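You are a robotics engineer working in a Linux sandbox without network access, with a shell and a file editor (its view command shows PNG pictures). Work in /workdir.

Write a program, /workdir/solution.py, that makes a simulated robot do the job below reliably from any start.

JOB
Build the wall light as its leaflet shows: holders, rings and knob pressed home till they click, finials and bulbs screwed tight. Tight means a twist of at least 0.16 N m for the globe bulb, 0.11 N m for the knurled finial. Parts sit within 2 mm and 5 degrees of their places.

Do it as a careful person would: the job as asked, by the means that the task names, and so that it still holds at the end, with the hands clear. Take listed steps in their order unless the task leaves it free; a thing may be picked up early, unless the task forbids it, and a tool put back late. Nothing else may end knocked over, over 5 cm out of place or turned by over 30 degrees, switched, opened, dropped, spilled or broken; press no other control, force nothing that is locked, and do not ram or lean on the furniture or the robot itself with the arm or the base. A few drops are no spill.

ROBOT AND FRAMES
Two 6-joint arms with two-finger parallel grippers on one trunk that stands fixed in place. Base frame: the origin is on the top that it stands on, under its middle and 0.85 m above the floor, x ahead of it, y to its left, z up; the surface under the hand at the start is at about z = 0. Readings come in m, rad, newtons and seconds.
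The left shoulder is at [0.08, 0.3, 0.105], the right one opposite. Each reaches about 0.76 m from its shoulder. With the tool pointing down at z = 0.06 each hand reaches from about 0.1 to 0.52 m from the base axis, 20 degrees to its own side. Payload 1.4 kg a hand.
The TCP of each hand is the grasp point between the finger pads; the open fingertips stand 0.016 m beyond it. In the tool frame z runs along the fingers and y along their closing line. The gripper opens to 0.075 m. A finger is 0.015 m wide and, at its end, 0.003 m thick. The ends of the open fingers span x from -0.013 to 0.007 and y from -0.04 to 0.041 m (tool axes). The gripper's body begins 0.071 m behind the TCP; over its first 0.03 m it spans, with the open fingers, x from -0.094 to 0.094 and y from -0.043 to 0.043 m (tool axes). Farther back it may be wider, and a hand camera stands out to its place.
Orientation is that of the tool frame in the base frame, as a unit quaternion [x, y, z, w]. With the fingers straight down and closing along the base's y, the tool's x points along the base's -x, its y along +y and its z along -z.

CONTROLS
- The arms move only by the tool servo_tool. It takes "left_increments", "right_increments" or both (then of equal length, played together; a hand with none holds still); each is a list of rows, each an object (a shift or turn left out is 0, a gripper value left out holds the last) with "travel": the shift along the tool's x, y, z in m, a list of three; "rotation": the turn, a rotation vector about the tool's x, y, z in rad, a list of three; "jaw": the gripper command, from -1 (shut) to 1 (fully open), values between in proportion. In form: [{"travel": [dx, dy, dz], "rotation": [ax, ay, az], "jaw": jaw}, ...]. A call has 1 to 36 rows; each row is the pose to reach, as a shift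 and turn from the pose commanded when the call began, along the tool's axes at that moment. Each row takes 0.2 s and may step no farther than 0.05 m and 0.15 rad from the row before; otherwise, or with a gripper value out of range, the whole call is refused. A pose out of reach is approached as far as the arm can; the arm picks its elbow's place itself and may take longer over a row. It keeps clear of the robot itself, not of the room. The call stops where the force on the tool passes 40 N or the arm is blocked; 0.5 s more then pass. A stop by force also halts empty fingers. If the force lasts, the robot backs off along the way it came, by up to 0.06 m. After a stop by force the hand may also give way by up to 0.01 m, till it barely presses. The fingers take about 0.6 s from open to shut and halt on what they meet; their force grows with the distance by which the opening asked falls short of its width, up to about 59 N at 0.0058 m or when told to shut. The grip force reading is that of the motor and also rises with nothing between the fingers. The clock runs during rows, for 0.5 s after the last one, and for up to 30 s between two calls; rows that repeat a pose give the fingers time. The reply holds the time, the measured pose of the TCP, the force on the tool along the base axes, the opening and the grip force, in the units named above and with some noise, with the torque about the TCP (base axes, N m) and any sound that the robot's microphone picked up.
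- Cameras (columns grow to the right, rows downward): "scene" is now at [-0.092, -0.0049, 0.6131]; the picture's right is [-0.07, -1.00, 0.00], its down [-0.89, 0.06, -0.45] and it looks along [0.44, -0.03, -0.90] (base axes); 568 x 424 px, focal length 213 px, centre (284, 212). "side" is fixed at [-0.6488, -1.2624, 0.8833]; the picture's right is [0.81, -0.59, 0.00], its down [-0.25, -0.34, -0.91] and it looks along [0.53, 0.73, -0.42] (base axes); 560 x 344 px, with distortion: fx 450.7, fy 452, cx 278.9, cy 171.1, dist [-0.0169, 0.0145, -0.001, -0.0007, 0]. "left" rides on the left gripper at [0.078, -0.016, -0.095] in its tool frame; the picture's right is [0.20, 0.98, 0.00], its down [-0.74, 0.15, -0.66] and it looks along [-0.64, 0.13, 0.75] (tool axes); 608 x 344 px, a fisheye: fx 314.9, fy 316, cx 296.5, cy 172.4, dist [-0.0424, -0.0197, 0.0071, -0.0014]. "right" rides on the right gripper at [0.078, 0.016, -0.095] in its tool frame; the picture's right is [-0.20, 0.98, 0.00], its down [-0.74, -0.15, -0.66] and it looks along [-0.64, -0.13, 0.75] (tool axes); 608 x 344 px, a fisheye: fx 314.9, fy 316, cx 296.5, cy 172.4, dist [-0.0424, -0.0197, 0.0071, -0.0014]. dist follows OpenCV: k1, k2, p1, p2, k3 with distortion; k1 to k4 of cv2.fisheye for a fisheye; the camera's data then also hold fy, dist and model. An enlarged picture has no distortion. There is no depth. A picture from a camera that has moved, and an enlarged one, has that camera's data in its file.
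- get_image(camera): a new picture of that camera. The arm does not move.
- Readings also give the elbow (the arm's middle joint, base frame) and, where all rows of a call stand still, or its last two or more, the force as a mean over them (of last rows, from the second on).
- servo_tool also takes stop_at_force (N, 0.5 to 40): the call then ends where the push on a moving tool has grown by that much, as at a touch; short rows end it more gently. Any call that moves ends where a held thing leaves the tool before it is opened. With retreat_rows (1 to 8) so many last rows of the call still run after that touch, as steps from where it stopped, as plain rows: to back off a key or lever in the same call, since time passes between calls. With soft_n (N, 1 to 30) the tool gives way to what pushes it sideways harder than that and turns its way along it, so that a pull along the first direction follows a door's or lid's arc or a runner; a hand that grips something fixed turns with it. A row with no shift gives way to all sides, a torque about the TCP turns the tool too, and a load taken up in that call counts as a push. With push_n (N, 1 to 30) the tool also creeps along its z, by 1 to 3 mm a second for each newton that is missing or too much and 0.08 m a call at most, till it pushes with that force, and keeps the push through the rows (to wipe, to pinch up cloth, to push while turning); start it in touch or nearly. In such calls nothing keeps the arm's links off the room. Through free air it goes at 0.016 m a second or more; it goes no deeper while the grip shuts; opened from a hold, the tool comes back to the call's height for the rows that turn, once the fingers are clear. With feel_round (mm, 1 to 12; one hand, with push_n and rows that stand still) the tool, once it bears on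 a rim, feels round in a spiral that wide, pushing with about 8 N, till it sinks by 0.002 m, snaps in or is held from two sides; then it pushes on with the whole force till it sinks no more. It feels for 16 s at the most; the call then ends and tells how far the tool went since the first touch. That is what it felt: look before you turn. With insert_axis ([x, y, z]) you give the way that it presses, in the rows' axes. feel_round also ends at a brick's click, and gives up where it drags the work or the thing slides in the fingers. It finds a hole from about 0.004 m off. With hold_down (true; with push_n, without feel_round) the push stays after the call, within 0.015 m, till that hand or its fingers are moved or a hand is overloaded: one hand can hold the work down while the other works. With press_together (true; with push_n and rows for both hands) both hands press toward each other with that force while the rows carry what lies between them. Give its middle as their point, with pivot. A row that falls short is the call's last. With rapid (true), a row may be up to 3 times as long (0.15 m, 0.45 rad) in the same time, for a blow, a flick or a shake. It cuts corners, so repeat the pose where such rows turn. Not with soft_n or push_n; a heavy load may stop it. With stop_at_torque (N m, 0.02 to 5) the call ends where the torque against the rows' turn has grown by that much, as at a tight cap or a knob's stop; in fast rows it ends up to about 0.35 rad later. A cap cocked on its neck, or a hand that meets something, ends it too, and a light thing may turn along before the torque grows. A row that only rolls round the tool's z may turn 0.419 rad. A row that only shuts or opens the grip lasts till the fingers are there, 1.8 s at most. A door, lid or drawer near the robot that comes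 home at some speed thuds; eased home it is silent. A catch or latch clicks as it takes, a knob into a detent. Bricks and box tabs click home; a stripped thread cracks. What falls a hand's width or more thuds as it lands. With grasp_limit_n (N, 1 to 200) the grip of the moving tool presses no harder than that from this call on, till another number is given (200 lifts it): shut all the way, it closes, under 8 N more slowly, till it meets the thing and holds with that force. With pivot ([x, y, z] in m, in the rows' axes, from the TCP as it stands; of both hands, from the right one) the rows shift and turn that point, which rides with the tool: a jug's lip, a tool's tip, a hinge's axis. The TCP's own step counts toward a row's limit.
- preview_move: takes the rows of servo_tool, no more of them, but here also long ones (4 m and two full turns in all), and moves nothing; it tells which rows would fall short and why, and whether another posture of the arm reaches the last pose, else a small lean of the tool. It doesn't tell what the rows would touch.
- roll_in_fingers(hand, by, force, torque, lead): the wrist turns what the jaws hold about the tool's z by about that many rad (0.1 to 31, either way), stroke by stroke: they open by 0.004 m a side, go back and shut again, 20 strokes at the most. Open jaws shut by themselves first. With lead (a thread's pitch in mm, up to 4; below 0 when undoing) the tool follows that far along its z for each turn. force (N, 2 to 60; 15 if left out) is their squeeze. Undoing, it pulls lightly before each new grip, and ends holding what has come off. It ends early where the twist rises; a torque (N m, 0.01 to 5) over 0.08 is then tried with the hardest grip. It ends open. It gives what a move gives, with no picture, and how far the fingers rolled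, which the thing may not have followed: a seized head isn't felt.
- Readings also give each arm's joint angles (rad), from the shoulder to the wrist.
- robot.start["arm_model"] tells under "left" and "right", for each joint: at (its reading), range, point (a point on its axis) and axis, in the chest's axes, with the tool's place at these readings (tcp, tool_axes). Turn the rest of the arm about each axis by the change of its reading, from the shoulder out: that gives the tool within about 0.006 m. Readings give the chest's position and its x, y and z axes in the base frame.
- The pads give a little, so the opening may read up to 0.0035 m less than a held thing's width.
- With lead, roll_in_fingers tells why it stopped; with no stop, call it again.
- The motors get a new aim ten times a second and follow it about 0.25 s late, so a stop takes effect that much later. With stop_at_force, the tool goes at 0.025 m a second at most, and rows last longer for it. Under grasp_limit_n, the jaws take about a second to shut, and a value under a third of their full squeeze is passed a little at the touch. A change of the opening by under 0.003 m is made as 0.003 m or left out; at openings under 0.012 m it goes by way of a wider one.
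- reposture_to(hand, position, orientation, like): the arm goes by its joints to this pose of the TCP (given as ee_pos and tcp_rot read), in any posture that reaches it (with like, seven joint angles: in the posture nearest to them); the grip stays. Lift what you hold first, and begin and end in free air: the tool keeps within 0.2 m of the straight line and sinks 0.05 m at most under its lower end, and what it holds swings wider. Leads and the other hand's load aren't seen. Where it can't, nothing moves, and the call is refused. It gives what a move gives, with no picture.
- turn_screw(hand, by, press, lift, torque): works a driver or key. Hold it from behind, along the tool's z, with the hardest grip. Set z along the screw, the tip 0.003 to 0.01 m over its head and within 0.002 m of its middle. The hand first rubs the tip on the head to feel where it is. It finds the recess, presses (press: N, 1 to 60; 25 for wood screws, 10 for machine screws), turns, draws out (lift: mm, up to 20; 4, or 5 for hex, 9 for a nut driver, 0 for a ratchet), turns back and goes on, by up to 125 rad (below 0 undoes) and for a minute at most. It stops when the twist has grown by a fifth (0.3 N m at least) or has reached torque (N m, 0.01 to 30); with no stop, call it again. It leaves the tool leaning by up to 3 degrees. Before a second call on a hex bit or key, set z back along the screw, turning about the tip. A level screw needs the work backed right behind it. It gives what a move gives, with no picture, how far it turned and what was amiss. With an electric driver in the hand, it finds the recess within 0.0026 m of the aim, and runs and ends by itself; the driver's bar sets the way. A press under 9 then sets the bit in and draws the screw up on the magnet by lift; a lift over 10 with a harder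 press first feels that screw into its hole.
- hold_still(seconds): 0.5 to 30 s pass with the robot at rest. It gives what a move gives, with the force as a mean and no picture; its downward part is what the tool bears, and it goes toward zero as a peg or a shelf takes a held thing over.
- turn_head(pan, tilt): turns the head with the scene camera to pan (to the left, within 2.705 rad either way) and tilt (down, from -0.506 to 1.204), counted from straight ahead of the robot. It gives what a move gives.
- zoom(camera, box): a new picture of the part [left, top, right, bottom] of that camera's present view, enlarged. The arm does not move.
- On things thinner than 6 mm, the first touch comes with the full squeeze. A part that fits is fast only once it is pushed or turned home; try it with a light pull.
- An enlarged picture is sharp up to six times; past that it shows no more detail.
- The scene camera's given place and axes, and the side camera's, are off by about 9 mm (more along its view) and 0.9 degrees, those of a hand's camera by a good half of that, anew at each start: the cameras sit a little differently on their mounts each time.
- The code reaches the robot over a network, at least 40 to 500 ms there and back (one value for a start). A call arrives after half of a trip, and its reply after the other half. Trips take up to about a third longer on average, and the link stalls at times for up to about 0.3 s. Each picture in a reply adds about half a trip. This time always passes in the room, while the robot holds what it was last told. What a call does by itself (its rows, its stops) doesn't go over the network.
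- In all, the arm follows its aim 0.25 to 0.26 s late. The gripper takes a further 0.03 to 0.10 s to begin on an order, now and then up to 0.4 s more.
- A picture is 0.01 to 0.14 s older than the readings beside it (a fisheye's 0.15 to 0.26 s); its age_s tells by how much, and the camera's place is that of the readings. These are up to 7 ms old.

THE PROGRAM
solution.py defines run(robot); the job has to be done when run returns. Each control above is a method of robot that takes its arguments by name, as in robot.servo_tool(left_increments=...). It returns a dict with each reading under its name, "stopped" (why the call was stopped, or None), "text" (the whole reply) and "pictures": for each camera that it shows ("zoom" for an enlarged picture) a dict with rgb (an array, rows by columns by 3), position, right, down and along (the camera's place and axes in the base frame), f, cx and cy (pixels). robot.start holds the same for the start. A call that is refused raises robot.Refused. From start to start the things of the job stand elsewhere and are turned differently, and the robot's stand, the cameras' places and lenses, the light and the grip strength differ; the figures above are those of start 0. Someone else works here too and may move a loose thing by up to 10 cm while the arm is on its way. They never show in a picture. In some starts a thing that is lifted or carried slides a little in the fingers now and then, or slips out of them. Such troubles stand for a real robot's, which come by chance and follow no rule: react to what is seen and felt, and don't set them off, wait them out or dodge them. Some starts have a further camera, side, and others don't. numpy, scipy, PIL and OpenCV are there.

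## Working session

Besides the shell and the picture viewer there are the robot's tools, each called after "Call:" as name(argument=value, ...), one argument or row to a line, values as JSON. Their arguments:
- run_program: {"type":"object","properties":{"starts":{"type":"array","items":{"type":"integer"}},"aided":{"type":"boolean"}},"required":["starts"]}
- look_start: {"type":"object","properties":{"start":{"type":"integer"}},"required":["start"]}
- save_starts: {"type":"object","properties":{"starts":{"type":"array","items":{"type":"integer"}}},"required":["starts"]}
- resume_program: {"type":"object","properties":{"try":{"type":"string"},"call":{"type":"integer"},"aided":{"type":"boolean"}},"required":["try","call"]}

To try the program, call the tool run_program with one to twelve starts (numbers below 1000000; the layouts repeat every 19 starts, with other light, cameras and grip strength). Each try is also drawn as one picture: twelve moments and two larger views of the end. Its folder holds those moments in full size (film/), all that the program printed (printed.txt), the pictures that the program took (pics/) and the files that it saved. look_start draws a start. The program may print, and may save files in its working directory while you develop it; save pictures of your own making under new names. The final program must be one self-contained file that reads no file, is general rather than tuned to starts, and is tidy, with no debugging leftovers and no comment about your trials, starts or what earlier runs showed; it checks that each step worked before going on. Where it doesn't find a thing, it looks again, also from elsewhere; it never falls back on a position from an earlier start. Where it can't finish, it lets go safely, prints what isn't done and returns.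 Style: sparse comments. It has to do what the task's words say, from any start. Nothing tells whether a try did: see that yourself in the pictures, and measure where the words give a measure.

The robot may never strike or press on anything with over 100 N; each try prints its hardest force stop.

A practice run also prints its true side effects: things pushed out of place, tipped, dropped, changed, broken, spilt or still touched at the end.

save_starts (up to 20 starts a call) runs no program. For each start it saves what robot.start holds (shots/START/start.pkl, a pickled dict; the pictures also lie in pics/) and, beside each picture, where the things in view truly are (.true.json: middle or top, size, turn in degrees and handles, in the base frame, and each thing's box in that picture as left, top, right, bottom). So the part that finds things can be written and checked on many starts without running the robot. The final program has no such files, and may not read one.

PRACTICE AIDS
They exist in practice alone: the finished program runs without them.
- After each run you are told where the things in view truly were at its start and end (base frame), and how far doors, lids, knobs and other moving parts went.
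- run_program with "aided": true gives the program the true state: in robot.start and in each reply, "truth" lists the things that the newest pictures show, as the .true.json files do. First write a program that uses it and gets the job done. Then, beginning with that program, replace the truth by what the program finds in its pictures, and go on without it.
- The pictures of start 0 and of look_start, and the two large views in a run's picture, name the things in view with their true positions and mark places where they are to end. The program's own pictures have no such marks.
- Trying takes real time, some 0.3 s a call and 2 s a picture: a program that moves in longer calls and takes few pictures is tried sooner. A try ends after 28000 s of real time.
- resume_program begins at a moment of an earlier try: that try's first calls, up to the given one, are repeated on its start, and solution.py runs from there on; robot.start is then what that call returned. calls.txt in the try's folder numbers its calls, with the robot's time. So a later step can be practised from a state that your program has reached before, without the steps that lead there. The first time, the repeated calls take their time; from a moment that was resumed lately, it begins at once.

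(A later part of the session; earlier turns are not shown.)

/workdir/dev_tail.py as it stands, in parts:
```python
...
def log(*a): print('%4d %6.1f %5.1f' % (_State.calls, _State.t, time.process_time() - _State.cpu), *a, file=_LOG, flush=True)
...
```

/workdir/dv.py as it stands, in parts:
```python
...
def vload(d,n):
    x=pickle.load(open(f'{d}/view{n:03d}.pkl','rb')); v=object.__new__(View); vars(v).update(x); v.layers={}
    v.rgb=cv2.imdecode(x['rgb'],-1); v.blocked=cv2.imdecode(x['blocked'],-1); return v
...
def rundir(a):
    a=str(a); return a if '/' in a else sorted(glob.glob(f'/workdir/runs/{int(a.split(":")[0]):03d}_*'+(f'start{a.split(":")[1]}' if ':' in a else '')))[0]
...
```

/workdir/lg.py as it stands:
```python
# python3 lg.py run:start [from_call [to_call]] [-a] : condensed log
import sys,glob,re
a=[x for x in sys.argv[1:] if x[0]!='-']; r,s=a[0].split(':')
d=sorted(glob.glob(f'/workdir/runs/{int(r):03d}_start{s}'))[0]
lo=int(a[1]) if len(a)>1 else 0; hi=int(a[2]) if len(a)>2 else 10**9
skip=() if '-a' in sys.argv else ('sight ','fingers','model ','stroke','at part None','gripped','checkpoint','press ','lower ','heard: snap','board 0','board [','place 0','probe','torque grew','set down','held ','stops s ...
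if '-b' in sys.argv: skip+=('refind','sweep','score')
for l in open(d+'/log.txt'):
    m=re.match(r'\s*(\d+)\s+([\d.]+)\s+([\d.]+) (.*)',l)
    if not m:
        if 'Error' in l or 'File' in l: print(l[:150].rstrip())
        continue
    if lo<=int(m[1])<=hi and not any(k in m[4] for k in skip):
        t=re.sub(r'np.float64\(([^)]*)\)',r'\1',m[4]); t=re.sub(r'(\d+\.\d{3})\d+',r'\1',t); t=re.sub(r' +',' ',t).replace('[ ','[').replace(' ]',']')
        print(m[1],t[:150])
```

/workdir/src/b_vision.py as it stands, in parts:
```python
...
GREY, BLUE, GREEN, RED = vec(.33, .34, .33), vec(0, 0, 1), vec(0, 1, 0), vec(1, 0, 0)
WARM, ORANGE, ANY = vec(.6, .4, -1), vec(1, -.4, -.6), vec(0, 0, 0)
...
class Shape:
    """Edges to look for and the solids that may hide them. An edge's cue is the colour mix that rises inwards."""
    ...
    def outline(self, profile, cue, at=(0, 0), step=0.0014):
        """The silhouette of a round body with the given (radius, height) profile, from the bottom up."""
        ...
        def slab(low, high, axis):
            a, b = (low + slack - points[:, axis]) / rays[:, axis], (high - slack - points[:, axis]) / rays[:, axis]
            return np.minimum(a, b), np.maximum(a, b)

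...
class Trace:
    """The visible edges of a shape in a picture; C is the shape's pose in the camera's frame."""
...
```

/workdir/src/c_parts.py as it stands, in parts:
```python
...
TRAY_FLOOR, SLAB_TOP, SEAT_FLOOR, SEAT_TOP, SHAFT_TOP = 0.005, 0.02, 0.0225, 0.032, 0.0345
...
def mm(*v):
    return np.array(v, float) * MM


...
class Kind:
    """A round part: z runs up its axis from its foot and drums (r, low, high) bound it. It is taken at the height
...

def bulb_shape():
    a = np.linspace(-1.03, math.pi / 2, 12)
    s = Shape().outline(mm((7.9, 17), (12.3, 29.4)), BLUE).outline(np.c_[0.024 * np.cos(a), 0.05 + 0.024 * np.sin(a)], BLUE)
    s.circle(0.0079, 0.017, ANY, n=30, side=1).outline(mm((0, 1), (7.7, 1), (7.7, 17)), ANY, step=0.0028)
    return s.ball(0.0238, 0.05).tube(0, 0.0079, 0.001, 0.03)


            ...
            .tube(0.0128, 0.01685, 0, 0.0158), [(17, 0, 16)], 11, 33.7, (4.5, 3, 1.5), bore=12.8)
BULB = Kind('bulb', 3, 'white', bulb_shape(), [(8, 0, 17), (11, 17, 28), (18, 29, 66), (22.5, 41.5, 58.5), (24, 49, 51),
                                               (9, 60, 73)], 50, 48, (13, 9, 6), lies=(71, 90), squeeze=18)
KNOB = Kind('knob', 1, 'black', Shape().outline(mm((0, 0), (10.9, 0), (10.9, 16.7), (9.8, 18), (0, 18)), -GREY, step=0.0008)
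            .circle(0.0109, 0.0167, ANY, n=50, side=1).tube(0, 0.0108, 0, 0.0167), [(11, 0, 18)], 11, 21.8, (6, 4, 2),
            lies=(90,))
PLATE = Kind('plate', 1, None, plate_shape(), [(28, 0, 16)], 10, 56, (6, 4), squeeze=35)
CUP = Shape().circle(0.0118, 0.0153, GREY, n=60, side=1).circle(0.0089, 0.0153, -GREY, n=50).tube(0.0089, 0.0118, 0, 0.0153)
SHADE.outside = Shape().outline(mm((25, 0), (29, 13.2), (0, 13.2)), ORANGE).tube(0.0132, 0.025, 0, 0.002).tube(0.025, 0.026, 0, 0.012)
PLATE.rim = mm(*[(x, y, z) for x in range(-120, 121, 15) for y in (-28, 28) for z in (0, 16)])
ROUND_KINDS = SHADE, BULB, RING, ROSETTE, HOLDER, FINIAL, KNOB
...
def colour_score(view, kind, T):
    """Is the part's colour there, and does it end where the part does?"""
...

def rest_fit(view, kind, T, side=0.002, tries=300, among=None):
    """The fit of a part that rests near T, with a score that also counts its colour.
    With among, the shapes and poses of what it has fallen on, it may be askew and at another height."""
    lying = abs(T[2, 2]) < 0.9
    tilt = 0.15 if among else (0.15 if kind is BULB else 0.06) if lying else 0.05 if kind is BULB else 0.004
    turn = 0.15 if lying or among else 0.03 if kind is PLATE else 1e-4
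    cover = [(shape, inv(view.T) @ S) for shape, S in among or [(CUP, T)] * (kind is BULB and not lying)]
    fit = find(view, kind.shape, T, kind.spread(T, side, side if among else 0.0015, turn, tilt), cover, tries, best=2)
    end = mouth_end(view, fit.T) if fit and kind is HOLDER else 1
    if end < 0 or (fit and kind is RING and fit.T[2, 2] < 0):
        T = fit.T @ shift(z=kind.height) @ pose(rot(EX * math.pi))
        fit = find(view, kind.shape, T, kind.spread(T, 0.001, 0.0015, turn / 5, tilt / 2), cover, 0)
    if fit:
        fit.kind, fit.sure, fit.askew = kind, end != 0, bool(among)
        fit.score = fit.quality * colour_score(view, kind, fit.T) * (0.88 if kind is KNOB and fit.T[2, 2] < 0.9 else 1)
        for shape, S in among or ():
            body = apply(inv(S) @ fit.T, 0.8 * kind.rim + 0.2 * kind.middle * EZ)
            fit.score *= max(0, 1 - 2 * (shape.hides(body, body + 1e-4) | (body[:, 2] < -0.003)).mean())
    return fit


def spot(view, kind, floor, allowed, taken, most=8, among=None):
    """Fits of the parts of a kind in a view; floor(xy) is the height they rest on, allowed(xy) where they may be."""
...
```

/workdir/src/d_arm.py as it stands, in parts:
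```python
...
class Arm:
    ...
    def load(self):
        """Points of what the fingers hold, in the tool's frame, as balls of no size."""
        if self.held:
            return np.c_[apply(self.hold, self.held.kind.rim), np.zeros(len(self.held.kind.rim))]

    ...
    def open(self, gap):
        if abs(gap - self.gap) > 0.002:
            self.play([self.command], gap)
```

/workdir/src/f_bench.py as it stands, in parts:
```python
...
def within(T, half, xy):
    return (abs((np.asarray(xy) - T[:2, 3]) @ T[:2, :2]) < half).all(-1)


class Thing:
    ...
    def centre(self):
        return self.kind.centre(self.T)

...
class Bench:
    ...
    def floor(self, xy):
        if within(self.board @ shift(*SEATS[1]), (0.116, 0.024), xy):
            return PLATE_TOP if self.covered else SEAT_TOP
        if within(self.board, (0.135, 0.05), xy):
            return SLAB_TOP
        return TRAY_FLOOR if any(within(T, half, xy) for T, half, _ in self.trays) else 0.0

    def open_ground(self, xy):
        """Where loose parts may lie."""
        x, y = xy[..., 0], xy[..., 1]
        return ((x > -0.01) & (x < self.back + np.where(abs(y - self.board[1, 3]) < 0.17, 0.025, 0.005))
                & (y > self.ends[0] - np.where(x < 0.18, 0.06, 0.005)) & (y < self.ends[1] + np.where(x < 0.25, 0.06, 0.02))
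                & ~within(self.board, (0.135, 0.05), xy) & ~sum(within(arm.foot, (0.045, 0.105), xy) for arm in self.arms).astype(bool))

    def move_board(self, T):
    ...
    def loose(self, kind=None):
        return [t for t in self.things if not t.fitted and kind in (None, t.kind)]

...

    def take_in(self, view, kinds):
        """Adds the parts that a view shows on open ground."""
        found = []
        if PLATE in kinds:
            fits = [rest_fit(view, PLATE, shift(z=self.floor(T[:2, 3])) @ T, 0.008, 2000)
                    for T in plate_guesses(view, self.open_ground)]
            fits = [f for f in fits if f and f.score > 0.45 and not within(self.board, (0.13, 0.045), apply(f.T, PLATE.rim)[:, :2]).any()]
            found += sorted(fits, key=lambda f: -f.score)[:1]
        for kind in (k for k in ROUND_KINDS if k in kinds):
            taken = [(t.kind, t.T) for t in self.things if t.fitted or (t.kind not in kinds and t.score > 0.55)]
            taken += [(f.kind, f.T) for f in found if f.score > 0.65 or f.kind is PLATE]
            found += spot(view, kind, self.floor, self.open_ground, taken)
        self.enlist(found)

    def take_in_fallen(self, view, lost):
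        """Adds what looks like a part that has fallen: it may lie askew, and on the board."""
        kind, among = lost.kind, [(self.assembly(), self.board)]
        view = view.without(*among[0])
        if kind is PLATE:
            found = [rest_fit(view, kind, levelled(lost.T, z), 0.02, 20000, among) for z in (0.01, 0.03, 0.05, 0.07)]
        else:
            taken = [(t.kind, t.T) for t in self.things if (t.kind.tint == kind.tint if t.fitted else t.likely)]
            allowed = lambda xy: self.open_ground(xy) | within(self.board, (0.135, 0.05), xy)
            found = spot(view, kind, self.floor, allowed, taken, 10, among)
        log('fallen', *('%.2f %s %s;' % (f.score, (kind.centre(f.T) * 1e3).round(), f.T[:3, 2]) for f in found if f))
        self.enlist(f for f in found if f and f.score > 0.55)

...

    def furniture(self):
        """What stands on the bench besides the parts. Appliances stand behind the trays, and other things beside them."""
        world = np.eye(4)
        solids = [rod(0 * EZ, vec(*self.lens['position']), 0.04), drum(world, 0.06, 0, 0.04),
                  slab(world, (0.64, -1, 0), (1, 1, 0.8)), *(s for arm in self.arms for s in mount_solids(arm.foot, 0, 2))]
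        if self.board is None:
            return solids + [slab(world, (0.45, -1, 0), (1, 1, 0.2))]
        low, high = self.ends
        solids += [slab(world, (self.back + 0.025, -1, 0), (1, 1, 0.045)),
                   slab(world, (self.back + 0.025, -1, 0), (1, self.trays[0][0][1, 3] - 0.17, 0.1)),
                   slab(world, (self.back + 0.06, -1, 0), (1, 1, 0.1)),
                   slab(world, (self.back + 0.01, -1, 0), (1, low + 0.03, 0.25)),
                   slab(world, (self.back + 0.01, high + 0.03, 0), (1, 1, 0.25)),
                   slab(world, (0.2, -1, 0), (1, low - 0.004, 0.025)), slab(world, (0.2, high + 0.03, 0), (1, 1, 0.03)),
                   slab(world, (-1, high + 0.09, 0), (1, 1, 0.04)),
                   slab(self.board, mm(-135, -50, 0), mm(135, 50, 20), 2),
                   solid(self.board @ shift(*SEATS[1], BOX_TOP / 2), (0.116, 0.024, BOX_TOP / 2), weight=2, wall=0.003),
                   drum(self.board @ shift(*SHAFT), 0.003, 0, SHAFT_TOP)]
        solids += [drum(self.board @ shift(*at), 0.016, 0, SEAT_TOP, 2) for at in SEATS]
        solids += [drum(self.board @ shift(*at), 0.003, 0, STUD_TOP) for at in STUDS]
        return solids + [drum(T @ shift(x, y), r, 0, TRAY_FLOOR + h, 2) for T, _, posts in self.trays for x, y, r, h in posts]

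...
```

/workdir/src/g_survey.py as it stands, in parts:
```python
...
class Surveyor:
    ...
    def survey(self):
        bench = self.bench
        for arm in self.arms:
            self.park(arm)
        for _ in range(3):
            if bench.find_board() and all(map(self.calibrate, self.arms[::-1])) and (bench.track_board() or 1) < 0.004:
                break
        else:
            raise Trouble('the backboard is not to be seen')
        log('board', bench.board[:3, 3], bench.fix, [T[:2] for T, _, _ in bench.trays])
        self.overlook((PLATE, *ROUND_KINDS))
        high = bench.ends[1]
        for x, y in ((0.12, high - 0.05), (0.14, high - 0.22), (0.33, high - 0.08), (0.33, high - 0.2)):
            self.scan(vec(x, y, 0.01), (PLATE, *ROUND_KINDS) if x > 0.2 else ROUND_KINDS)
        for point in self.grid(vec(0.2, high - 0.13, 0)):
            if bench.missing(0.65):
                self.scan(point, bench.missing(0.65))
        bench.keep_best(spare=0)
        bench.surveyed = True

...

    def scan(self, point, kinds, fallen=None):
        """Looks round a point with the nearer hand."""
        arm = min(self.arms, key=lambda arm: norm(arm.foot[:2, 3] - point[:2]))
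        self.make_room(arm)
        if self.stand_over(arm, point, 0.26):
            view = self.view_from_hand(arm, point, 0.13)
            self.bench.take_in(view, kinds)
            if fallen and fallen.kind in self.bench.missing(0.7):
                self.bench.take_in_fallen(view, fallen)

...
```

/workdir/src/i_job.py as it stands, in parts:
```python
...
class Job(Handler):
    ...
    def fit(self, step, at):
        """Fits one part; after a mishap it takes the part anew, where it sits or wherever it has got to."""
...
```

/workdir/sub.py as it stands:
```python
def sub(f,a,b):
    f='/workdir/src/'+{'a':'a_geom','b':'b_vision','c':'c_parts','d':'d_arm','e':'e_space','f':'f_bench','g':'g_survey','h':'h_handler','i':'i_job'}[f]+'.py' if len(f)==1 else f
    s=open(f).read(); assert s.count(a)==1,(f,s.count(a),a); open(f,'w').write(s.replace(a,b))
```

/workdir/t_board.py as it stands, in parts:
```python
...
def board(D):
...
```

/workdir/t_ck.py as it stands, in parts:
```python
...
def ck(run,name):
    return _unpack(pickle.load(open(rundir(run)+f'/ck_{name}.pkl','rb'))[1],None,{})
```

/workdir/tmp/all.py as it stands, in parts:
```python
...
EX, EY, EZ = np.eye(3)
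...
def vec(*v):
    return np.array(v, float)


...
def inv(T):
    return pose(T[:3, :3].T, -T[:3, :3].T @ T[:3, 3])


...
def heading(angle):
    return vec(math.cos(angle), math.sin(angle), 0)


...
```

```bash
cd /workdir && cat dev_tail.py ex/full.py ex/r1.py; cat t_plan.py pl.sh; python3 lg.py 34:50 222 234 -a | cut -c1-220
```

```text
# ---- development harness (not part of the final program)
import pickle, time, os, traceback, sys
np.set_printoptions(precision=2, suppress=True, linewidth=220)
_LOG = open('log.txt', 'w')
class _State: calls = 0; t = 0.0; views = 0; truth = None; cpu = time.process_time()
def log(*a): print('%4d %6.1f %5.1f' % (_State.calls, _State.t, time.process_time() - _State.cpu), *a, file=_LOG, flush=True)
_PLAIN = ('time_s', 'left_', 'right_', 'chest ', 'head pan', 'left joints allow', 'right joints allow')
class _Robot:
    def __init__(s, robot): s._r = robot; s.start = robot.start; s.Refused = robot.Refused
    def __getattr__(s, name):
        f = getattr(s._r, name)
        def call(**k):
            _State.calls += 1
            r = f(**k)
            _State.t = r.get('time_s', _State.t); _State.last = r
            if r.get('truth'): _State.truth = r['truth']
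            extra = [l[:300] for l in r.get('text', '').splitlines() if 'stops so far' not in l and 'every row is in' not in l and name not in ('zoom', 'get_image') and not l.startswith(_PLAIN)]
            if r.get('stopped') or extra: log('   *', name, r.get('stopped'), extra)
            return r
        return call
def _record(cls):
    plain = cls.look
    def look(self, *a, **k):
        v = plain(self, *a, **k); v.cam = getattr(self, 'name', 'scene'); v.n = _State.views; v.call = _State.calls
        v.truth = _State.last.get('truth'); v.opening = getattr(self, 'opening', None); v.eye = getattr(self, 'eye', None)
        _State.views += 1; _flush(); _PENDING.append(v)
        return v
    cls.look = look
_PENDING = []
def _flush():
    while _PENDING:
        v = _PENDING.pop(); d = {k: x for k, x in vars(v).items() if k != 'layers'}
        d['rgb'] = cv2.imencode('.png', v.rgb)[1]; d['blocked'] = cv2.imencode('.png', v.blocked)[1]
        pickle.dump(d, open('view%03d.pkl' % v.n, 'wb'))
_record(Arm); _record(Bench)
_KINDS = {k.name: k for k in (PLATE, *ROUND_KINDS)}
_CLASSES = {c.__name__: c for c in list(globals().values()) if isinstance(c, type) and c.__module__ == Arm.__module__}
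def _pack(o, memo):
    if id(o) in memo: return memo[id(o)]
    if isinstance(o, Kind): return ('#kind', o.name)
    if isinstance(o, _Robot): return ('#robot',)
    if isinstance(o, (View, Fit)) or type(o).__name__ == 'generator': return None
    if type(o).__name__ in _CLASSES:
        d = memo[id(o)] = {'#class': type(o).__name__}
        d.update({k: _pack(v, memo) for k, v in vars(o).items() if k != 'stances'}); return d
    if isinstance(o, (list, tuple)): return type(o)(_pack(v, memo) for v in o)
    if isinstance(o, dict): return {k: _pack(v, memo) for k, v in o.items() if k not in ('rgb', 'truth')}
    return o
def _unpack(o, robot, memo):
    if id(o) in memo: return memo[id(o)]
    if isinstance(o, tuple) and o and isinstance(o[0], str) and o[0][0] == '#': return robot if o[0] == '#robot' else _KINDS[o[1]]
    if isinstance(o, dict) and '#class' in o:
        name = o['#class']; cls = _CLASSES.get('Job', _CLASSES[name]) if name in ('Surveyor', 'Handler', 'Job') else _CLASSES[name]
        x = memo[id(o)] = object.__new__(cls)
        vars(x).update({k: _unpack(v, robot, memo) for k, v in o.items() if k != '#class'}); return x
    if isinstance(o, (list, tuple)): return type(o)(_unpack(v, robot, memo) for v in o)
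    if isinstance(o, dict): return {k: _unpack(v, robot, memo) for k, v in o.items()}
    return o
def checkpoint(job, name):
    _flush(); pickle.dump((_State.calls, _pack(job, {})), open('ck_%s.pkl' % name, 'wb')); log('== checkpoint', name, 'call', _State.calls)
def restore(robot, path):
    _State.calls, data = pickle.load(open(path, 'rb')); job = _unpack(data, robot, {}); _State.last = robot.start
    _State.views = 500; job.__class__ = Job
    for a in job.arms: a.refused = getattr(a, 'refused', [])
    job.busy = getattr(job, 'busy', job.arms[0])
    for k, v in dict(least=0.001, lost=None, search=None, stances={}).items(): vars(job).setdefault(k, v)
    for a in job.arms: a.body = Arm(robot, a.name).body if 'arm_model' in robot.start else a.body
    for t in job.bench.things:
        for k, v in dict(strikes=0, turned=0.0, askew=False).items(): vars(t).setdefault(k, v)
    return job
def show_things(bench):
    for t in sorted(bench.things, key=lambda t: t.kind.name):
        log('   ', t.kind.name, (t.centre * 1e3).round(1), 'axis', t.T[:3, 2].round(2), 'score %.2f sharp %.0f' % (t.score, t.sharpness), 'fitted' * t.fitted)
def run(robot):
    cv2.setNumThreads(1)
    robot = _Robot(robot)
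    try:
        develop(robot)
    except Exception:
        log(traceback.format_exc()); print(traceback.format_exc()[-600:])
    finally:
        _flush(); log('end')
def go_on(job):
    try:
        if not job.bench.surveyed:
            job.survey(); show_things(job.bench); checkpoint(job, 'survey')
        for step in STEPS:
            for k, at in enumerate(step.places):
                if not any(t.fitted and t.kind is step.kind and abs(t.place[0, 3] - at[0]) < 0.01 for t in job.bench.things):
                    job.fit(step, at); checkpoint(job, step.kind.name + str(k))
    except Trouble as e:
        log('TROUBLE', e); print(e); show_things(job.bench)
    left = job.finish(); print('left:', left); log('left:', left)
    job.bench.look(job.bench.board[:3, 3] + (0, 0, 0.05), 0.15)
def develop(robot):
    go_on(Job(robot))
def develop(robot):
    job = restore(robot, '/workdir/runs/025_start11/ck_ring2.pkl')
    for t in job.bench.things:
        if t.fitted and t.kind is RING: t.place[2, 3] = 0.059
    job.bench.move_board(job.bench.board); show_things(job.bench)
    go_on(job)
exec(open('/workdir/t_ck.py').read())
def load(L):
    job=ck(f'31:{19+L}' if L<10 else f'32:{19+L}','survey')
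    st=pickle.load(open(f'shots/{L}/start.pkl','rb'))
    for a in job.arms:
        a.refused=[]; a.body=Space([rod(0*EZ,vec(*st['pictures']['scene']['position']),.03),drum(np.eye(4),.06,0,.04),*(s for k in (1,-1) for s in mount_solids(shift(*a.chain.base[:2]*(1,k)),.007))])
    for t in job.bench.things: t.askew=False
    return job
def simulate(job,verbose=True,kinds=None):
    b=job.bench; out=[]
    for k in (PLATE,*ROUND_KINDS):
        r=sorted(b.loose(k),key=lambda t:-t.score)
        if k is KNOB: r[0].T=KNOB.resting(r[0].centre[:2],b.floor(r[0].centre[:2]))
        for t in r[k.count:]: b.things.remove(t)
        if len([t for t in r if t.likely])<k.count: out.append('MISSING '+k.name)
    for step in STEPS:
        for at in step.places:
            place=shift(*at,step.height); target=b.board@place; rise=step.entry-step.height+.014; s=''
            for n in range(6):
                things=b.loose(step.kind)
                if not things: break
                t0=time.time()
                try: p=job.choose(things,target,rise,step.lean) if kinds is None or step.kind.name in kinds else 0
                except Trouble as e: p=None; s+=str(e)
                if not p:
                    if p is None: out.append('NOPLAN %s %s %s'%(step.kind.name,s,[(t.centre*1e3).round().astype(int).tolist() for t in things]))
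                    things[0].place=place; break
                s+=' %s%d:%.1f%s%s'%(p.arm.name[0],round(math.atan2(p.clasp[0,2],-p.clasp[2,2])/RAD),p.cost,'' if job.least>0 else '(%d)'%(job.least*1e3),'[%ds]'%(time.time()-t0) if time.time()-t0>8 else '')
                if p.target is target: p.thing.place=place; break
                p.thing.T=p.target; p.thing.score=max(p.thing.score,.8)
            else: out.append('LOOP '+step.kind.name+s); things[0].place=place
            b.move_board(b.board)
            if s and p and (n>1 or '(' in s or '[' in s or p.cost>2 or 'r' in s and n): out.append(step.kind.name[:3]+s)
    return out
if __name__=='__main__' and sys.argv[0].endswith('t_plan.py'):
    for L in map(int,sys.argv[1].split(',')):
        t0=time.time(); o=simulate(load(L),kinds=sys.argv[2].split(',') if len(sys.argv)>2 else None); print('L%d %ds'%(L,time.time()-t0),' | '.join(o),flush=True)
export OMP_NUM_THREADS=1 OPENBLAS_NUM_THREADS=1
timeout 560 python3 t_plan.py 0,1,2,3,4,5,6,7,8,9 $1 > tmp/p1.txt 2>&1 &
timeout 560 python3 t_plan.py 17,10,11,12,13,14,15,16,18 $1 > tmp/p2.txt 2>&1; wait; cat tmp/p1.txt tmp/p2.txt
222  * servo_tool None ['stops so far: 1, the hardest at 40 N']
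223  * servo_tool None ['stops so far: 1, the hardest at 40 N']
223 probe [-0.35 -0. 12.27] [1.32 -0.1 5.2] 9.799 [2.6 0.9 8.2]
224  * servo_tool None ['stops so far: 1, the hardest at 40 N']
225  * servo_tool None ['stops so far: 1, the hardest at 40 N']
225 press 6 [0.68 -0.14 4.88] [0.2 1.1 9.2] 0.023
226  * servo_tool None ['stops so far: 1, the hardest at 40 N']
226 press 12 [0.78 -0.05 3.67] [-0.8 0.5 13.1] 0.023
227  * servo_tool None ['heard: snap', 'stops so far: 1, the hardest at 40 N']
227 press 18 [0.57 -0.21 -0.33] [-0.6 0.4 18.8] 0.023
228  * servo_tool None ['stops so far: 1, the hardest at 40 N']
229  * servo_tool None ['stops so far: 1, the hardest at 40 N']
229 release 0.037 0.036
230  * servo_tool None ['stops so far: 1, the hardest at 40 N']
231 board 0.75 382 [-0.81 0.28 -0.91 0.93 5.7 -3.29]
231 place 0.74 105 [-0.2 -0. 1.99 5.71 -1.94 0.]
231 DONE holder (0.08, 0.013) 0.001
231 == checkpoint holder2 call 231
231 plan plate left direct cost 0.92 [396.91 590.13 11.48] lean 6 0.55 0.062 0.26 0.066 [268.28 299.4 36.] 0.001
232  * servo_tool None ['stops so far: 1, the hardest at 40 N']
233 refind plate [0.88] [-0.3 -0.93 -0.33] [-0. 0. 1.] True
234  * servo_tool None ['stops so far: 1, the hardest at 40 N']
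```

```bash
cd /workdir && python3 lg.py 34:50 78 112 -a | cut -c1-260 | head -32; python3 lg.py 34:56 78 230 | cut -c1-130 | grep -v refind | head -40
```

```text
85  bulb [340.4 70.4 29.1] axis [-0.17 -0.92 0.34] score 0.89 sharp 1716 
85  bulb [410.4 -108.1 28.5] axis [-0.04 0.94 0.34] score 0.89 sharp 1506 
85  bulb [415.4 -28.6 28.4] axis [0.49 -0.86 0.12] score 0.95 sharp 1587 
85  finial [340.8 543.6 30.5] axis [-0. -0. 1.] score 0.86 sharp 1370 
85  finial [341.9 621.6 29.9] axis [-0. -0. 1.] score 0.83 sharp 1987 
85  holder [61.4 531.4 13.4] axis [-0.88 0.48 -0.] score 1.00 sharp 1979 
85  holder [161.6 559.4 14.1] axis [0.3 0.95 -0.02] score 1.00 sharp 1887 
85  holder [231.8 634.6 17.] axis [-0.84 0.55 0.02] score 1.00 sharp 2195 
85  knob [131.5 497.2 7.5] axis [0. 0. 1.] score 0.89 sharp 1905 
85  plate [396.9 590.1 11.5] axis [-0. 0. 1.] score 1.00 sharp 1881 
85  ring [302.6 76.3 12.9] axis [0. -0. 1.] score 0.88 sharp 1771 
85  ring [291.8 17.6 13.5] axis [0. 0. 1.] score 0.99 sharp 1790 
85  ring [308.8 -70.3 12.9] axis [0. 0. 1.] score 0.96 sharp 1647 
85  rosette [294.6 505.4 8.9] axis [0. -0. 1.] score 0.97 sharp 1531 
85  rosette [284.1 593.7 8.7] axis [0. 0. 1.] score 0.94 sharp 2146 
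85  rosette [248.4 685.4 8.] axis [0. 0. 1.] score 0.97 sharp 1849 
85  shade [224.8 75.9 11.5] axis [0. -0. 1.] score 1.00 sharp 1867 
85  shade [225. -12.4 10.8] axis [0. -0. 1.] score 0.71 sharp 1755 
85  shade [224.4 -100.6 11.3] axis [-0. -0. 1.] score 0.98 sharp 1731 
85 == checkpoint survey call 85
85 plan holder left cost 2.26 [61.39 531.36 13.45] lean 54 0.37 0.041 0.63 0.041 [100. 609.8 25.3] 0.001
87 refind holder [1.0, 1.0] [-0.33 1.26 -0.29] [-0.88 0.47 -0.01] True
89 refind holder [0.97] [0.18 -0.78 1.26] [-0.88 0.47 -0.02] False
95 at part None [0.13 -1.46 0.33] [2.1 -2.1 2.]
97 gripped 0.023 26.5 [-0.19 -0.07 -1.1]
99  * preview_move None ['every row is in reach']
101 held holder 0.72 57 [-1.32 0. -0.16 -2.54 20.51 3.51]
103 set down [0.1 2.58 1.91] [-1.2 -0.2 2.7]
104 release 0.037 0.037
105 plan holder left direct cost 0.02 [100.11 612.64 25.3] lean 0 0.01 0.041 0.01 0.041 [221.23 235.18 47.5] 0.001
107 refind holder [0.94] [-0.04 0.95 -1.08] [0. -0. 1.] True
111 at part None [0.18 -0.57 0.25] [-0.8 -1. 1.1]
100  * preview_move None ['every row is in reach']
110  bulb [398.3 99.8 57.] axis [-0.01 0. 1.] score 0.90 sharp 1644 
110  bulb [425.6 -61.6 30.7] axis [-0.09 0.97 0.22] score 0.87 sharp 1448 
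110  bulb [394.7 16. 57.6] axis [-0.01 0. 1.] score 0.93 sharp 1497 
110  finial [355.4 627.5 27.9] axis [0. 0. 1.] score 0.81 sharp 1954 
110  finial [351.5 520.2 13.3] axis [-0.08 1. 0.06] score 0.81 sharp 2018 
110  holder [72.2 677.8 17.4] axis [0.32 -0.95 -0.05] score 1.00 sharp 1902 
110  holder [167.3 598.6 16.] axis [0.09 1. -0.02] score 1.00 sharp 1951 
110  holder [100.7 536.4 16.3] axis [-0.62 -0.78 -0.01] score 1.00 sharp 1930 
110  knob [233.6 638.5 13.5] axis [0. -0. 1.] score 1.00 sharp 1902 
110  plate [410. 595.4 14.3] axis [-0. 0. 1.] score 0.83 sharp 1957 
110  ring [319.6 127. 11.9] axis [0. -0. 1.] score 0.91 sharp 1734 
110  ring [335.5 44.2 12.] axis [-0. -0. 1.] score 0.94 sharp 1562 
110  ring [305.1 -40.9 12.] axis [-0. -0. 1.] score 0.98 sharp 1586 
110  rosette [307.2 667. 10.1] axis [0. 0. 1.] score 0.91 sharp 1886 
110  rosette [306.5 510.5 10.5] axis [0. 0. 1.] score 0.97 sharp 1724 
110  rosette [306.3 589.6 9.4] axis [0. -0. 1.] score 0.90 sharp 1794 
110  shade [242.8 105.9 11.] axis [-0. -0. 1.] score 0.99 sharp 1834 
110  shade [236.4 -70.7 10.8] axis [-0. -0. 1.] score 0.89 sharp 1652 
110  shade [238.6 20.4 13.1] axis [0. 0. 1.] score 0.70 sharp 1532 
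110 plan holder left cost 2.14 [100.71 536.36 16.25] lean -42 0.59 0.041 0.47 0.041 [100. 596.65 25.3] 0.001
113  * preview_move None ['every row is in reach']
117 plan holder left cost 2.15 [99.39 538.2 17.14] lean -42 0.60 0.041 0.47 0.041 [100. 596.65 25.3] 0.001
120  * preview_move None ['every row is in reach']
124 plan holder left cost 2.16 [99.42 538.23 17.1] lean -42 0.61 0.041 0.47 0.041 [100. 596.65 25.3] 0.001
127  * preview_move None ['every row is in reach']
131 plan holder left cost 2.15 [99.29 538.02 17.09] lean -42 0.60 0.041 0.47 0.041 [100. 596.65 25.3] 0.001
134  * preview_move None ['every row is in reach']
138 plan holder left cost 2.15 [99.34 537.91 17.01] lean -42 0.60 0.041 0.47 0.041 [100. 596.65 25.3] 0.001
141  * preview_move None ['every row is in reach']
145 plan holder left cost 2.15 [99.5 538.31 17.1] lean -42 0.60 0.041 0.47 0.041 [100. 596.65 25.3] 0.001
148  * preview_move None ['every row is in reach']
152 plan holder left cost 2.15 [99.02 538.09 17.1] lean -42 0.60 0.041 0.47 0.041 [100. 596.65 25.3] 0.001
155  * preview_move None ['every row is in reach']
159 plan holder left cost 2.15 [99.41 538.05 17.1] lean -42 0.60 0.041 0.47 0.041 [100. 596.65 25.3] 0.001
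162  * preview_move None ['every row is in reach']
166 plan holder left cost 2.15 [99.28 538.41 17.36] lean -42 0.60 0.041 0.47 0.041 [100. 596.65 25.3] 0.001
169  * preview_move None ['every row is in reach']
173 plan holder left cost 2.15 [99.07 537.99 17.1] lean -42 0.60 0.041 0.47 0.041 [100. 596.65 25.3] 0.001
176  * preview_move None ['every row is in reach']
```

```bash
cd /workdir && python3 lg.py 34:56 110 130 -a | grep -v "score" | cut -c1-200; python3 lg.py 34:56 176 215 -a | cut -c1-150 | tail -22; grep -n "stops so far" runs/034_start50/log.txt | head -1 | cut -c1-400;  grep -B6 "stops so far" runs/034_start50/log.txt | head -8 | cut -c1-300
```

```text
110 == checkpoint survey call 110
110 plan holder left cost 2.14 [100.71 536.36 16.25] lean -42 0.59 0.041 0.47 0.041 [100. 596.65 25.3] 0.001
112 refind holder [0.91, 0.91] [-0.92 1.45 -1.14] [-0.61 -0.79 -0.04] True
113  * preview_move None ['every row is in reach']
115 refind holder [0.34] [0.34 -0.04 -0.64] [-0.62 -0.79 0.] True
117 plan holder left cost 2.15 [99.39 538.2 17.14] lean -42 0.60 0.041 0.47 0.041 [100. 596.65 25.3] 0.001
119 refind holder [0.91, 0.91] [0.63 -0.43 -1.94] [-0.61 -0.79 -0.04] True
120  * preview_move None ['every row is in reach']
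122 refind holder [0.48] [1.03 -0.49 -0.7] [-0.62 -0.78 0.] True
124 plan holder left cost 2.16 [99.42 538.23 17.1] lean -42 0.61 0.041 0.47 0.041 [100. 596.65 25.3] 0.001
126 refind holder [0.9, 0.91] [0.61 -0.52 -2.08] [-0.61 -0.79 -0.04] True
127  * preview_move None ['every row is in reach']
129 refind holder [0.48] [0.74 -0.32 -0.52] [-0.62 -0.78 0.] True
176  * preview_move None ['every row is in reach']
178 refind holder [0.48] [1.5 -0.51 -0.63] [-0.62 -0.78 0.] True
180 plan holder left cost 2.15 [99.31 537.99 17.09] lean -42 0.60 0.041 0.47 0.041 [100. 596.65 25.3] 0.001
182 refind holder [0.91, 0.91] [0.8 -0.01 -2.12] [-0.61 -0.79 -0.04] True
183  * preview_move None ['every row is in reach']
185 refind holder [0.48] [1.02 -0.5 -0.41] [-0.62 -0.78 0.] True
187 plan holder left cost 2.15 [99.3 538.26 17.24] lean -42 0.60 0.041 0.47 0.041 [100. 596.65 25.3] 0.001
189 refind holder [0.92, 0.92] [0.59 -0.63 -2.02] [-0.61 -0.79 -0.04] True
190  * preview_move None ['every row is in reach']
192 refind holder [0.48] [0.98 -0.02 -0.64] [-0.62 -0.78 0.] True
194 plan holder left cost 2.15 [99.18 538.04 17.07] lean -42 0.60 0.041 0.47 0.041 [100. 596.65 25.3] 0.001
196 refind holder [0.91, 0.92] [0.66 -0.39 -2.21] [-0.61 -0.79 -0.04] True
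197  * preview_move None ['every row is in reach']
199 refind holder [0.48] [0.16 0.07 -0.31] [-0.62 -0.79 0.] True
201 plan holder left cost 2.15 [99.26 537.98 17.11] lean -42 0.60 0.041 0.47 0.041 [100. 596.65 25.3] 0.001
203 refind holder [0.91, 0.91] [0.68 -0.22 -1.96] [-0.61 -0.79 -0.04] True
204  * preview_move None ['every row is in reach']
206 refind holder [0.34] [-0.05 0.09 -0.57] [-0.62 -0.79 -0.] True
208 plan holder left cost 2.91 [72.22 677.76 17.37] lean -48 0.92 0.041 0.60 0.041 [100. 636.65 25.3] 0.001
210 refind holder [0.94, 0.94] [-1.88 -0.17 -1.88] [0.34 -0.94 0.] False
212 refind holder [0.96] [1.1 0.62 -0.71] [0.34 -0.94 -0.] True
77: 125  250.0  42.5    * servo_tool stopped in row 7 (left hand): the force on the tool passed its limit at 40 N (the readings are from after the stop); the commanded pose is now the measured one ['heard: snap', 'stops so far: 1, the hardest at 40 N', 'stopped in row 7 (left hand): the force on the tool passed its limit at 40 N (the readings are from after the stop); the commanded pose is now the
 115  234.7  42.2 held holder 0.9 83 [-2.85  0.31 -0.43 -0.16 24.87 -0.  ]
 116  234.7  42.5 board 0.89 655 [ 0.12 -0.36 -0.44 -0.87 -1.28 -2.3 ]
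 120  241.5  42.5 probe [-0.12  0.33 12.91] [ 0.35 -0.37  5.  ] 9.799999999999999 [ 0.7 -1.   6.8]
 122  243.9  42.5 press 6 [ 0.4  -0.3   3.81] [ 0.4  0.2 10. ] 0.0239
 123  245.8  42.5 press 12 [0.66 0.02 3.01] [ 0.3 -0.2 15.6] 0.0239
 124  247.9  42.5 press 18 [ 0.35 -0.16  1.41] [-0.5  1.  19.3] 0.0239
 125  250.0  42.5    * servo_tool stopped in row 7 (left hand): the force on the tool passed its limit at 40 N (the readings are from after the stop); the commanded pose is now the measured one ['heard: snap', 'stops so far: 1, the hardest at 40 N', 'stopped in row 7 (left hand): the force on the to
 126  250.9  42.5    * reposture_to None ['stops so far: 1, the hardest at 40 N']
```

```bash
cd /workdir && python3 - <<'E'
import glob,re,collections
D=collections.defaultdict(list);Lw=collections.defaultdict(list);H=collections.defaultdict(list)
for d in sorted(glob.glob('runs/034_start*')+glob.glob('runs/031_start*')):
    last=None;low=None
    for l in open(d+'/log.txt'):
        m=re.match(r'\s*(\d+)\s+([\d.]+)\s+([\d.]+) (.*)',l)
        if not m: continue
        s=m[4]
        if s.startswith('place'): 
            v=re.findall(r'-?\d+\.?\d*',s); last=(v[0],v[4]) if len(v)>4 else ('N','N')
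        if s.startswith('lower'): low=re.findall(r'-?\d+\.?\d*',s)[2]
        if s.startswith('held'):
            v=re.findall(r'-?\d+\.?\d*',s)
            if len(v)>7: H[s.split()[1]].append((float(v[0]),float(v[6])))
        if s.startswith(('DONE','FAILED')) and '034' in d:
            D[s.split()[1]].append(('!' if s[0]=='F' else '')+'%s/%.1f'%(last[0].lstrip('0'),float(last[1])) +(('(%.1f)'%float(low)) if low else '') if last and last[0]!='N' else 'N'); last=low=None
for k,v in D.items(): print(k,' '.join(v))
import numpy as np
for k,v in H.items():
    v=np.array(v); print(k,len(v),'q',np.percentile(v[:,0],(5,25,50)).round(2),'tilt',np.percentile(v[:,1],(5,25,50,75,95)).round(0))
E
```

```text
holder .62/0.3 .75/0.8 .61/1.6 .81/1.4 .67/1.2 .76/1.7 .87/0.1 .74/1.4 .74/2.0 .69/0.9 .61/-0.4 .74/0.8 .75/0.2 .7/0.3 !.85/1.4 !.7/1.1 !.7/0.8 !.71/1.0 !.73/0.5 !.74/0.4 !.77/0.1 .64/0.4 .75/0.5 .91/0.4 .73/-0.0 .51/0.8 .6/2.6 .74/1.7 .87/0.3 .79/0.3 .73/2.0 .69/0.8 .92/0.3 .88/0.9
plate .86/1.9(0.2) !.83/1.1(13.7) .91/0.7(-0.3) !.38/20.5(19.7) .88/1.5(0.6) .9/0.8(1.2) !.33/22.8(22.4) !.38/18.4(21.5) !.55/8.2(7.5) .89/0.2(0.5)
finial .73/0.1 .77/-0.8 .72/-0.2 .79/-0.7 .7/0.3 .67/0.3 .53/0.3 .81/0.4 .8/0.1
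rosette .79/0.3(0.2) .8/-0.0(0.3) .89/-0.3(0.3) .7/-0.2(0.3) .77/-0.2(0.3) .93/-0.9(-0.1) .82/0.8(1.6) .85/0.9(1.3) .78/0.2(0.6) .83/0.6(0.9) .83/0.5(1.0) .93/-0.4(0.6)
shade .85/1.2(-0.1) .71/0.8(-0.4) .84/0.2(-0.0) .75/0.9(-0.2) .68/0.1(-0.2) .62/1.8(1.6) .85/0.4(0.2) .73/0.7(0.4) !.53/6.4(3.4) .6/0.8(1.2) .84/0.2(-0.7) .61/1.8(0.4)
ring .91/1.3 .93/0.3 .88/0.1 .85/0.4 .94/0.6 .89/-0.1 .83/1.0 .97/0.4 .88/0.4
bulb .99/1.2 .91/0.2 .95/2.1 .9/0.3 .86/0.9 .75/1.9 .93/1.2 !.88/8.5 .92/0.1 !.93/-8.7 !1.0/-9.4 !.99/-9.4 !1.0/-9.3 !1.0/-9.2 !.98/-9.3 !.92/-9.6
knob .59/-1.1 .79/-1.6
holder 171 q [0.6  0.71 0.77] tilt [-36. -23.  -7.  10.  23.]
plate 17 q [0.77 0.83 0.88] tilt [-10.  -7.  -5.  -2.  12.]
finial 69 q [0.69 0.8  0.82] tilt [-27.  -5.   2.   6.  15.]
rosette 25 q [0.86 0.91 0.94] tilt [-5. -2.  1.  3.  6.]
shade 24 q [0.51 0.55 0.62] tilt [-62. -35. -15.  -7.   7.]
ring 22 q [0.69 0.9  0.94] tilt [-6. -2.  2.  4. 14.]
bulb 28 q [0.29 0.4  0.51] tilt [-54. -24.  -5.   4.  30.]
knob 6 q [0.42 0.48 0.57] tilt [-25.   1.   8.  35. 110.]
```

```bash
cd /workdir && rm -rf tmp/src_bak4 && cp -r src tmp/src_bak4 && cat sub.py && python3 - <<'E'
exec(open('sub.py').read())
# --- parts
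sub('c',"""def bulb_shape():
    a = np.linspace(-1.03, math.pi / 2, 12)
    s = Shape().outline(mm((7.9, 17), (12.3, 29.4)), BLUE).outline(np.c_[0.024 * np.cos(a), 0.05 + 0.024 * np.sin(a)], BLUE)""",
"""def bulb_shape(cue):
    a = np.linspace(-1.03, math.pi / 2, 12)
    s = Shape().outline(mm((7.9, 17), (12.3, 29.4)), cue).outline(np.c_[0.024 * np.cos(a), 0.05 + 0.024 * np.sin(a)], cue)""")
sub('c',"BULB = Kind('bulb', 3, 'white', bulb_shape(), [(8, 0, 17), (11, 17, 28), (18, 29, 66), (22.5, 41.5, 58.5), (24, 49, 51),\n                                               (9, 60, 73)]",
"BULB = Kind('bulb', 3, 'white', bulb_shape(BLUE), [(8, 0, 17), (11, 17, 28), (18, 29, 66), (22.5, 41.5, 58.5), (24, 49, 51),\n                                                   (9, 60, 73)]")
sub('c',"PLATE.rim = mm(","BULB.outside = bulb_shape(ANY)\nHOLDER.flesh = np.array([0.011 * heading(a) + EZ * z for a in range(6) for z in (0.012, 0.025, 0.038)])\nPLATE.rim = mm(")
sub('c',"def rest_fit(view,",'''def axis_hidden(view, kind, T):
    """Does a bulb's globe hide its neck, so that the view does not tell where it points?"""
    return kind is BULB and (Trace(view, kind.shape, inv(view.T) @ T).points[:, 2] < 0.03).sum() < 16


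def rest_fit(view,''')
sub('c',"""    cover = [(shape, inv(view.T) @ S) for shape, S in among or [(CUP, T)] * (kind is BULB and not lying)]
""","""    if axis_hidden(view, kind, T):
        tilt = turn = 0.002
    cover = [(shape, inv(view.T) @ S) for shape, S in among or [(CUP, T)] * (kind is BULB and not lying)]
""")
sub('c',"""        fit.kind, fit.sure, fit.askew = kind, end != 0, bool(among)
        fit.score = fit.quality * colour_score(view, kind, fit.T) * (0.88 if kind is KNOB and fit.T[2, 2] < 0.9 else 1)
""","""        vague = (lying or bool(among)) and axis_hidden(view, kind, fit.T)
        fit.kind, fit.sure, fit.askew = kind, end != 0 and not vague, bool(among)
        fit.score = fit.quality * colour_score(view, kind, fit.T) * (0.8 if vague else 0.88 if kind is KNOB and lying else 1)
""")
# --- bench
sub('f','''    def open_ground(self, xy):
        """Where loose parts may lie."""
        x, y = xy[..., 0], xy[..., 1]
        return ((x > -0.01) & (x < self.back + np.where(abs(y - self.board[1, 3]) < 0.17, 0.025, 0.005))
                & (y > self.ends[0] - np.where(x < 0.18, 0.06, 0.005)) & (y < self.ends[1] + np.where(x < 0.25, 0.06, 0.02))
                & ~within(self.board, (0.135, 0.05), xy) & ~sum(within(arm.foot, (0.045, 0.105), xy) for arm in self.arms).astype(bool))
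''','''    def on_board(self, xy):
        return within(self.board, (0.135, 0.05), xy)

    def open_ground(self, xy, more=0.0):
        """Where loose parts are likely to lie; more widens that toward the other things on the bench."""
        x, y, (low, high) = xy[..., 0], xy[..., 1], self.ends
        return ((x > -0.01 - more / 2) & (x < self.back + more / 4 + np.where(abs(y - self.board[1, 3]) < 0.17, 0.025, 0.005))
                & (y > low - more - np.where(x < 0.18, 0.06, 0.005)) & (y < high + more + np.where(x < 0.25, 0.06, 0.02))
                & ~self.on_board(xy) & ~sum(within(arm.foot, (0.045, 0.105), xy) for arm in self.arms).astype(bool))

    def outskirts(self, xy):
        return self.open_ground(xy, 0.1) & ~self.open_ground(xy)
''')
sub('f',"""        if within(self.board, (0.135, 0.05), xy):
            return SLAB_TOP""","""        if self.on_board(xy):
            return SLAB_TOP""")
sub('f',"""    def take_in(self, view, kinds):
        \"\"\"Adds the parts that a view shows on open ground.\"\"\"""","""    def take_in(self, view, kinds, widely=False):
        \"\"\"Adds the parts that a view shows on open ground; widely, also the plain ones among the other things.\"\"\"""")
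sub('f',"""            found += spot(view, kind, self.floor, self.open_ground, taken)
""","""            found += spot(view, kind, self.floor, self.open_ground, taken)
            if widely:
                found += [f for f in spot(view, kind, self.floor, self.outskirts, taken, 5) if f.score > 0.7]
""")
sub('f',"allowed = lambda xy: self.open_ground(xy) | within(self.board, (0.135, 0.05), xy)","allowed = lambda xy: self.open_ground(xy) | self.on_board(xy)")
sub('f','''    def furniture(self):''','''    def cluttered(self, x0, y0, x1, y1, height):
        """Solids for a zone where other things stand; a part that lies in it has some room round it."""
        boxes = [(x0, y0, x1, y1)]
        for x, y, _ in (t.centre for t in self.loose() if t.likely and t.score > 0.7):
            if x0 - 0.01 < x < x1 + 0.01 and y0 - 0.01 < y < y1 + 0.01:
                left, right = max(x0, x - 0.04), min(x1, x + 0.04)
                boxes = [(x0, y0, left, y1), (right, y0, x1, y1), (left, y0, right, y - 0.04), (left, y + 0.04, right, y1)]
        return [slab(np.eye(4), (a, b, 0), (c, d, height)) for a, b, c, d in boxes if a < c and b < d]

    def furniture(self):''')
sub('f',"""                   slab(world, (0.2, -1, 0), (1, low - 0.004, 0.025)), slab(world, (0.2, high + 0.03, 0), (1, 1, 0.03)),
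                   slab(world, (-1, high + 0.09, 0), (1, 1, 0.04)),
""","""                   *self.cluttered(0.2, -1, 1, low - 0.004, 0.025), *self.cluttered(0.2, high + 0.03, 1, 1, 0.03),
                   *self.cluttered(-1, high + 0.09, 1, 1, 0.04),
""")
# --- survey
sub('g',"def scan(self, point, kinds, fallen=None):","def scan(self, point, kinds, fallen=None, widely=True):")
sub('g',"self.bench.take_in(view, kinds)\n","self.bench.take_in(view, kinds, widely)\n")
sub('g',"self.scan(vec(x, y, 0.01), (PLATE, *ROUND_KINDS) if x > 0.2 else ROUND_KINDS)","self.scan(vec(x, y, 0.01), (PLATE, *ROUND_KINDS) if x > 0.2 else ROUND_KINDS, widely=False)")
E
cat t_ck.py
cat > t_wide.py <<'E'
exec(open('/workdir/t_ck.py').read())
for a in sys.argv[1:]:
    job=ck(a,'survey'); b=job.bench; d=rundir(a); last=pickle.load(open(d+'/ck_survey.pkl','rb'))[0]; out=[]; t0=time.time()
    for f in sorted(glob.glob(d+'/view*.pkl'))[42:]:
        v=vload(d,int(f[-7:-4]))
        if v.call>last: break
        for kind in ROUND_KINDS:
            out+=['%s %.2f %s v%d'%(kind.name,f.score,(kind.centre(f.T)*1e3).round()[:2].astype(int),v.n) for f in spot(v,kind,b.floor,b.outskirts,[],5) if f.score>.55]
    print(a,'%ds'%(time.time()-t0),np.round(b.ends,2),'; '.join(out),flush=True)
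E
export OMP_NUM_THREADS=1; (timeout 500 python3 t_wide.py 34:51 34:48 34:49 34:50 34:52 > tmp/p1.txt 2>&1 & timeout 500 python3 t_wide.py 34:53 34:54 34:55 34:56 34:57 32:32 > tmp/p2.txt 2>&1; wait); cat tmp/p1.txt tmp/p2.txt | cut -c1-600
```

```text
def sub(f,a,b):
    f='/workdir/src/'+{'a':'a_geom','b':'b_vision','c':'c_parts','d':'d_arm','e':'e_space','f':'f_bench','g':'g_survey','h':'h_handler','i':'i_job'}[f]+'.py' if len(f)==1 else f
    s=open(f).read(); assert s.count(a)==1,(f,s.count(a),a); open(f,'w').write(s.replace(a,b))
exec(open('/workdir/dv.py').read())
_src=open('/workdir/dev_tail.py').read()
import types
class _Robot: pass
_KINDS = {k.name: k for k in (PLATE, *ROUND_KINDS)}
_CLASSES = {c.__name__: c for c in list(globals().values()) if isinstance(c, type) and c.__module__ == Arm.__module__}
exec(_src[_src.index('def _unpack'):_src.index('def checkpoint')])
def ck(run,name):
    return _unpack(pickle.load(open(rundir(run)+f'/ck_{name}.pkl','rb'))[1],None,{})
34:51 8s [-0.23  0.63] finial 0.65 [319 673] v43; finial 0.72 [319 673] v46; knob 0.80 [483 350] v49; knob 0.61 [491 346] v50; finial 0.61 [318 673] v51; holder 0.69 [485 117] v54; holder 0.77 [484  96] v57
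34:48 0s [-0.13  0.72] 
34:49 6s [-0.23  0.63] knob 0.66 [490 359] v49; holder 0.68 [486 276] v51; holder 0.56 [486 200] v51; holder 0.68 [488 131] v53; holder 0.73 [486 107] v56
34:50 1s [-0.13  0.73] 
34:52 8s [-0.2   0.63] finial 0.83 [368 674] v42; finial 0.84 [367 675] v50; holder 0.58 [497 242] v51; holder 0.62 [498 258] v53; holder 0.56 [498 207] v53; holder 0.69 [499 137] v53; holder 0.82 [499 113] v53; holder 0.63 [499 107] v56
34:53 1s [-0.36  0.48] 
34:54 1s [-0.15  0.7 ] 
34:55 1s [-0.33  0.53] 
34:56 4s [-0.1   0.73] holder 0.60 [233 833] v43; holder 0.62 [484 373] v55
34:57 5s [-0.42  0.44] holder 0.65 [497 -53] v55; holder 0.59 [497 -92] v55
32:32 13s [-0.24  0.62] finial 0.87 [325 673] v42; finial 0.66 [475 482] v42; holder 0.90 [487  97] v47; ring 0.58 [ 284 -268] v52; ring 0.61 [ 284 -267] v52; holder 0.64 [492 141] v54; holder 1.00 [490  97] v58; knob 0.62 [-26 -81] v59; finial 0.88 [325 673] v65; finial 0.80 [324 673] v66
```

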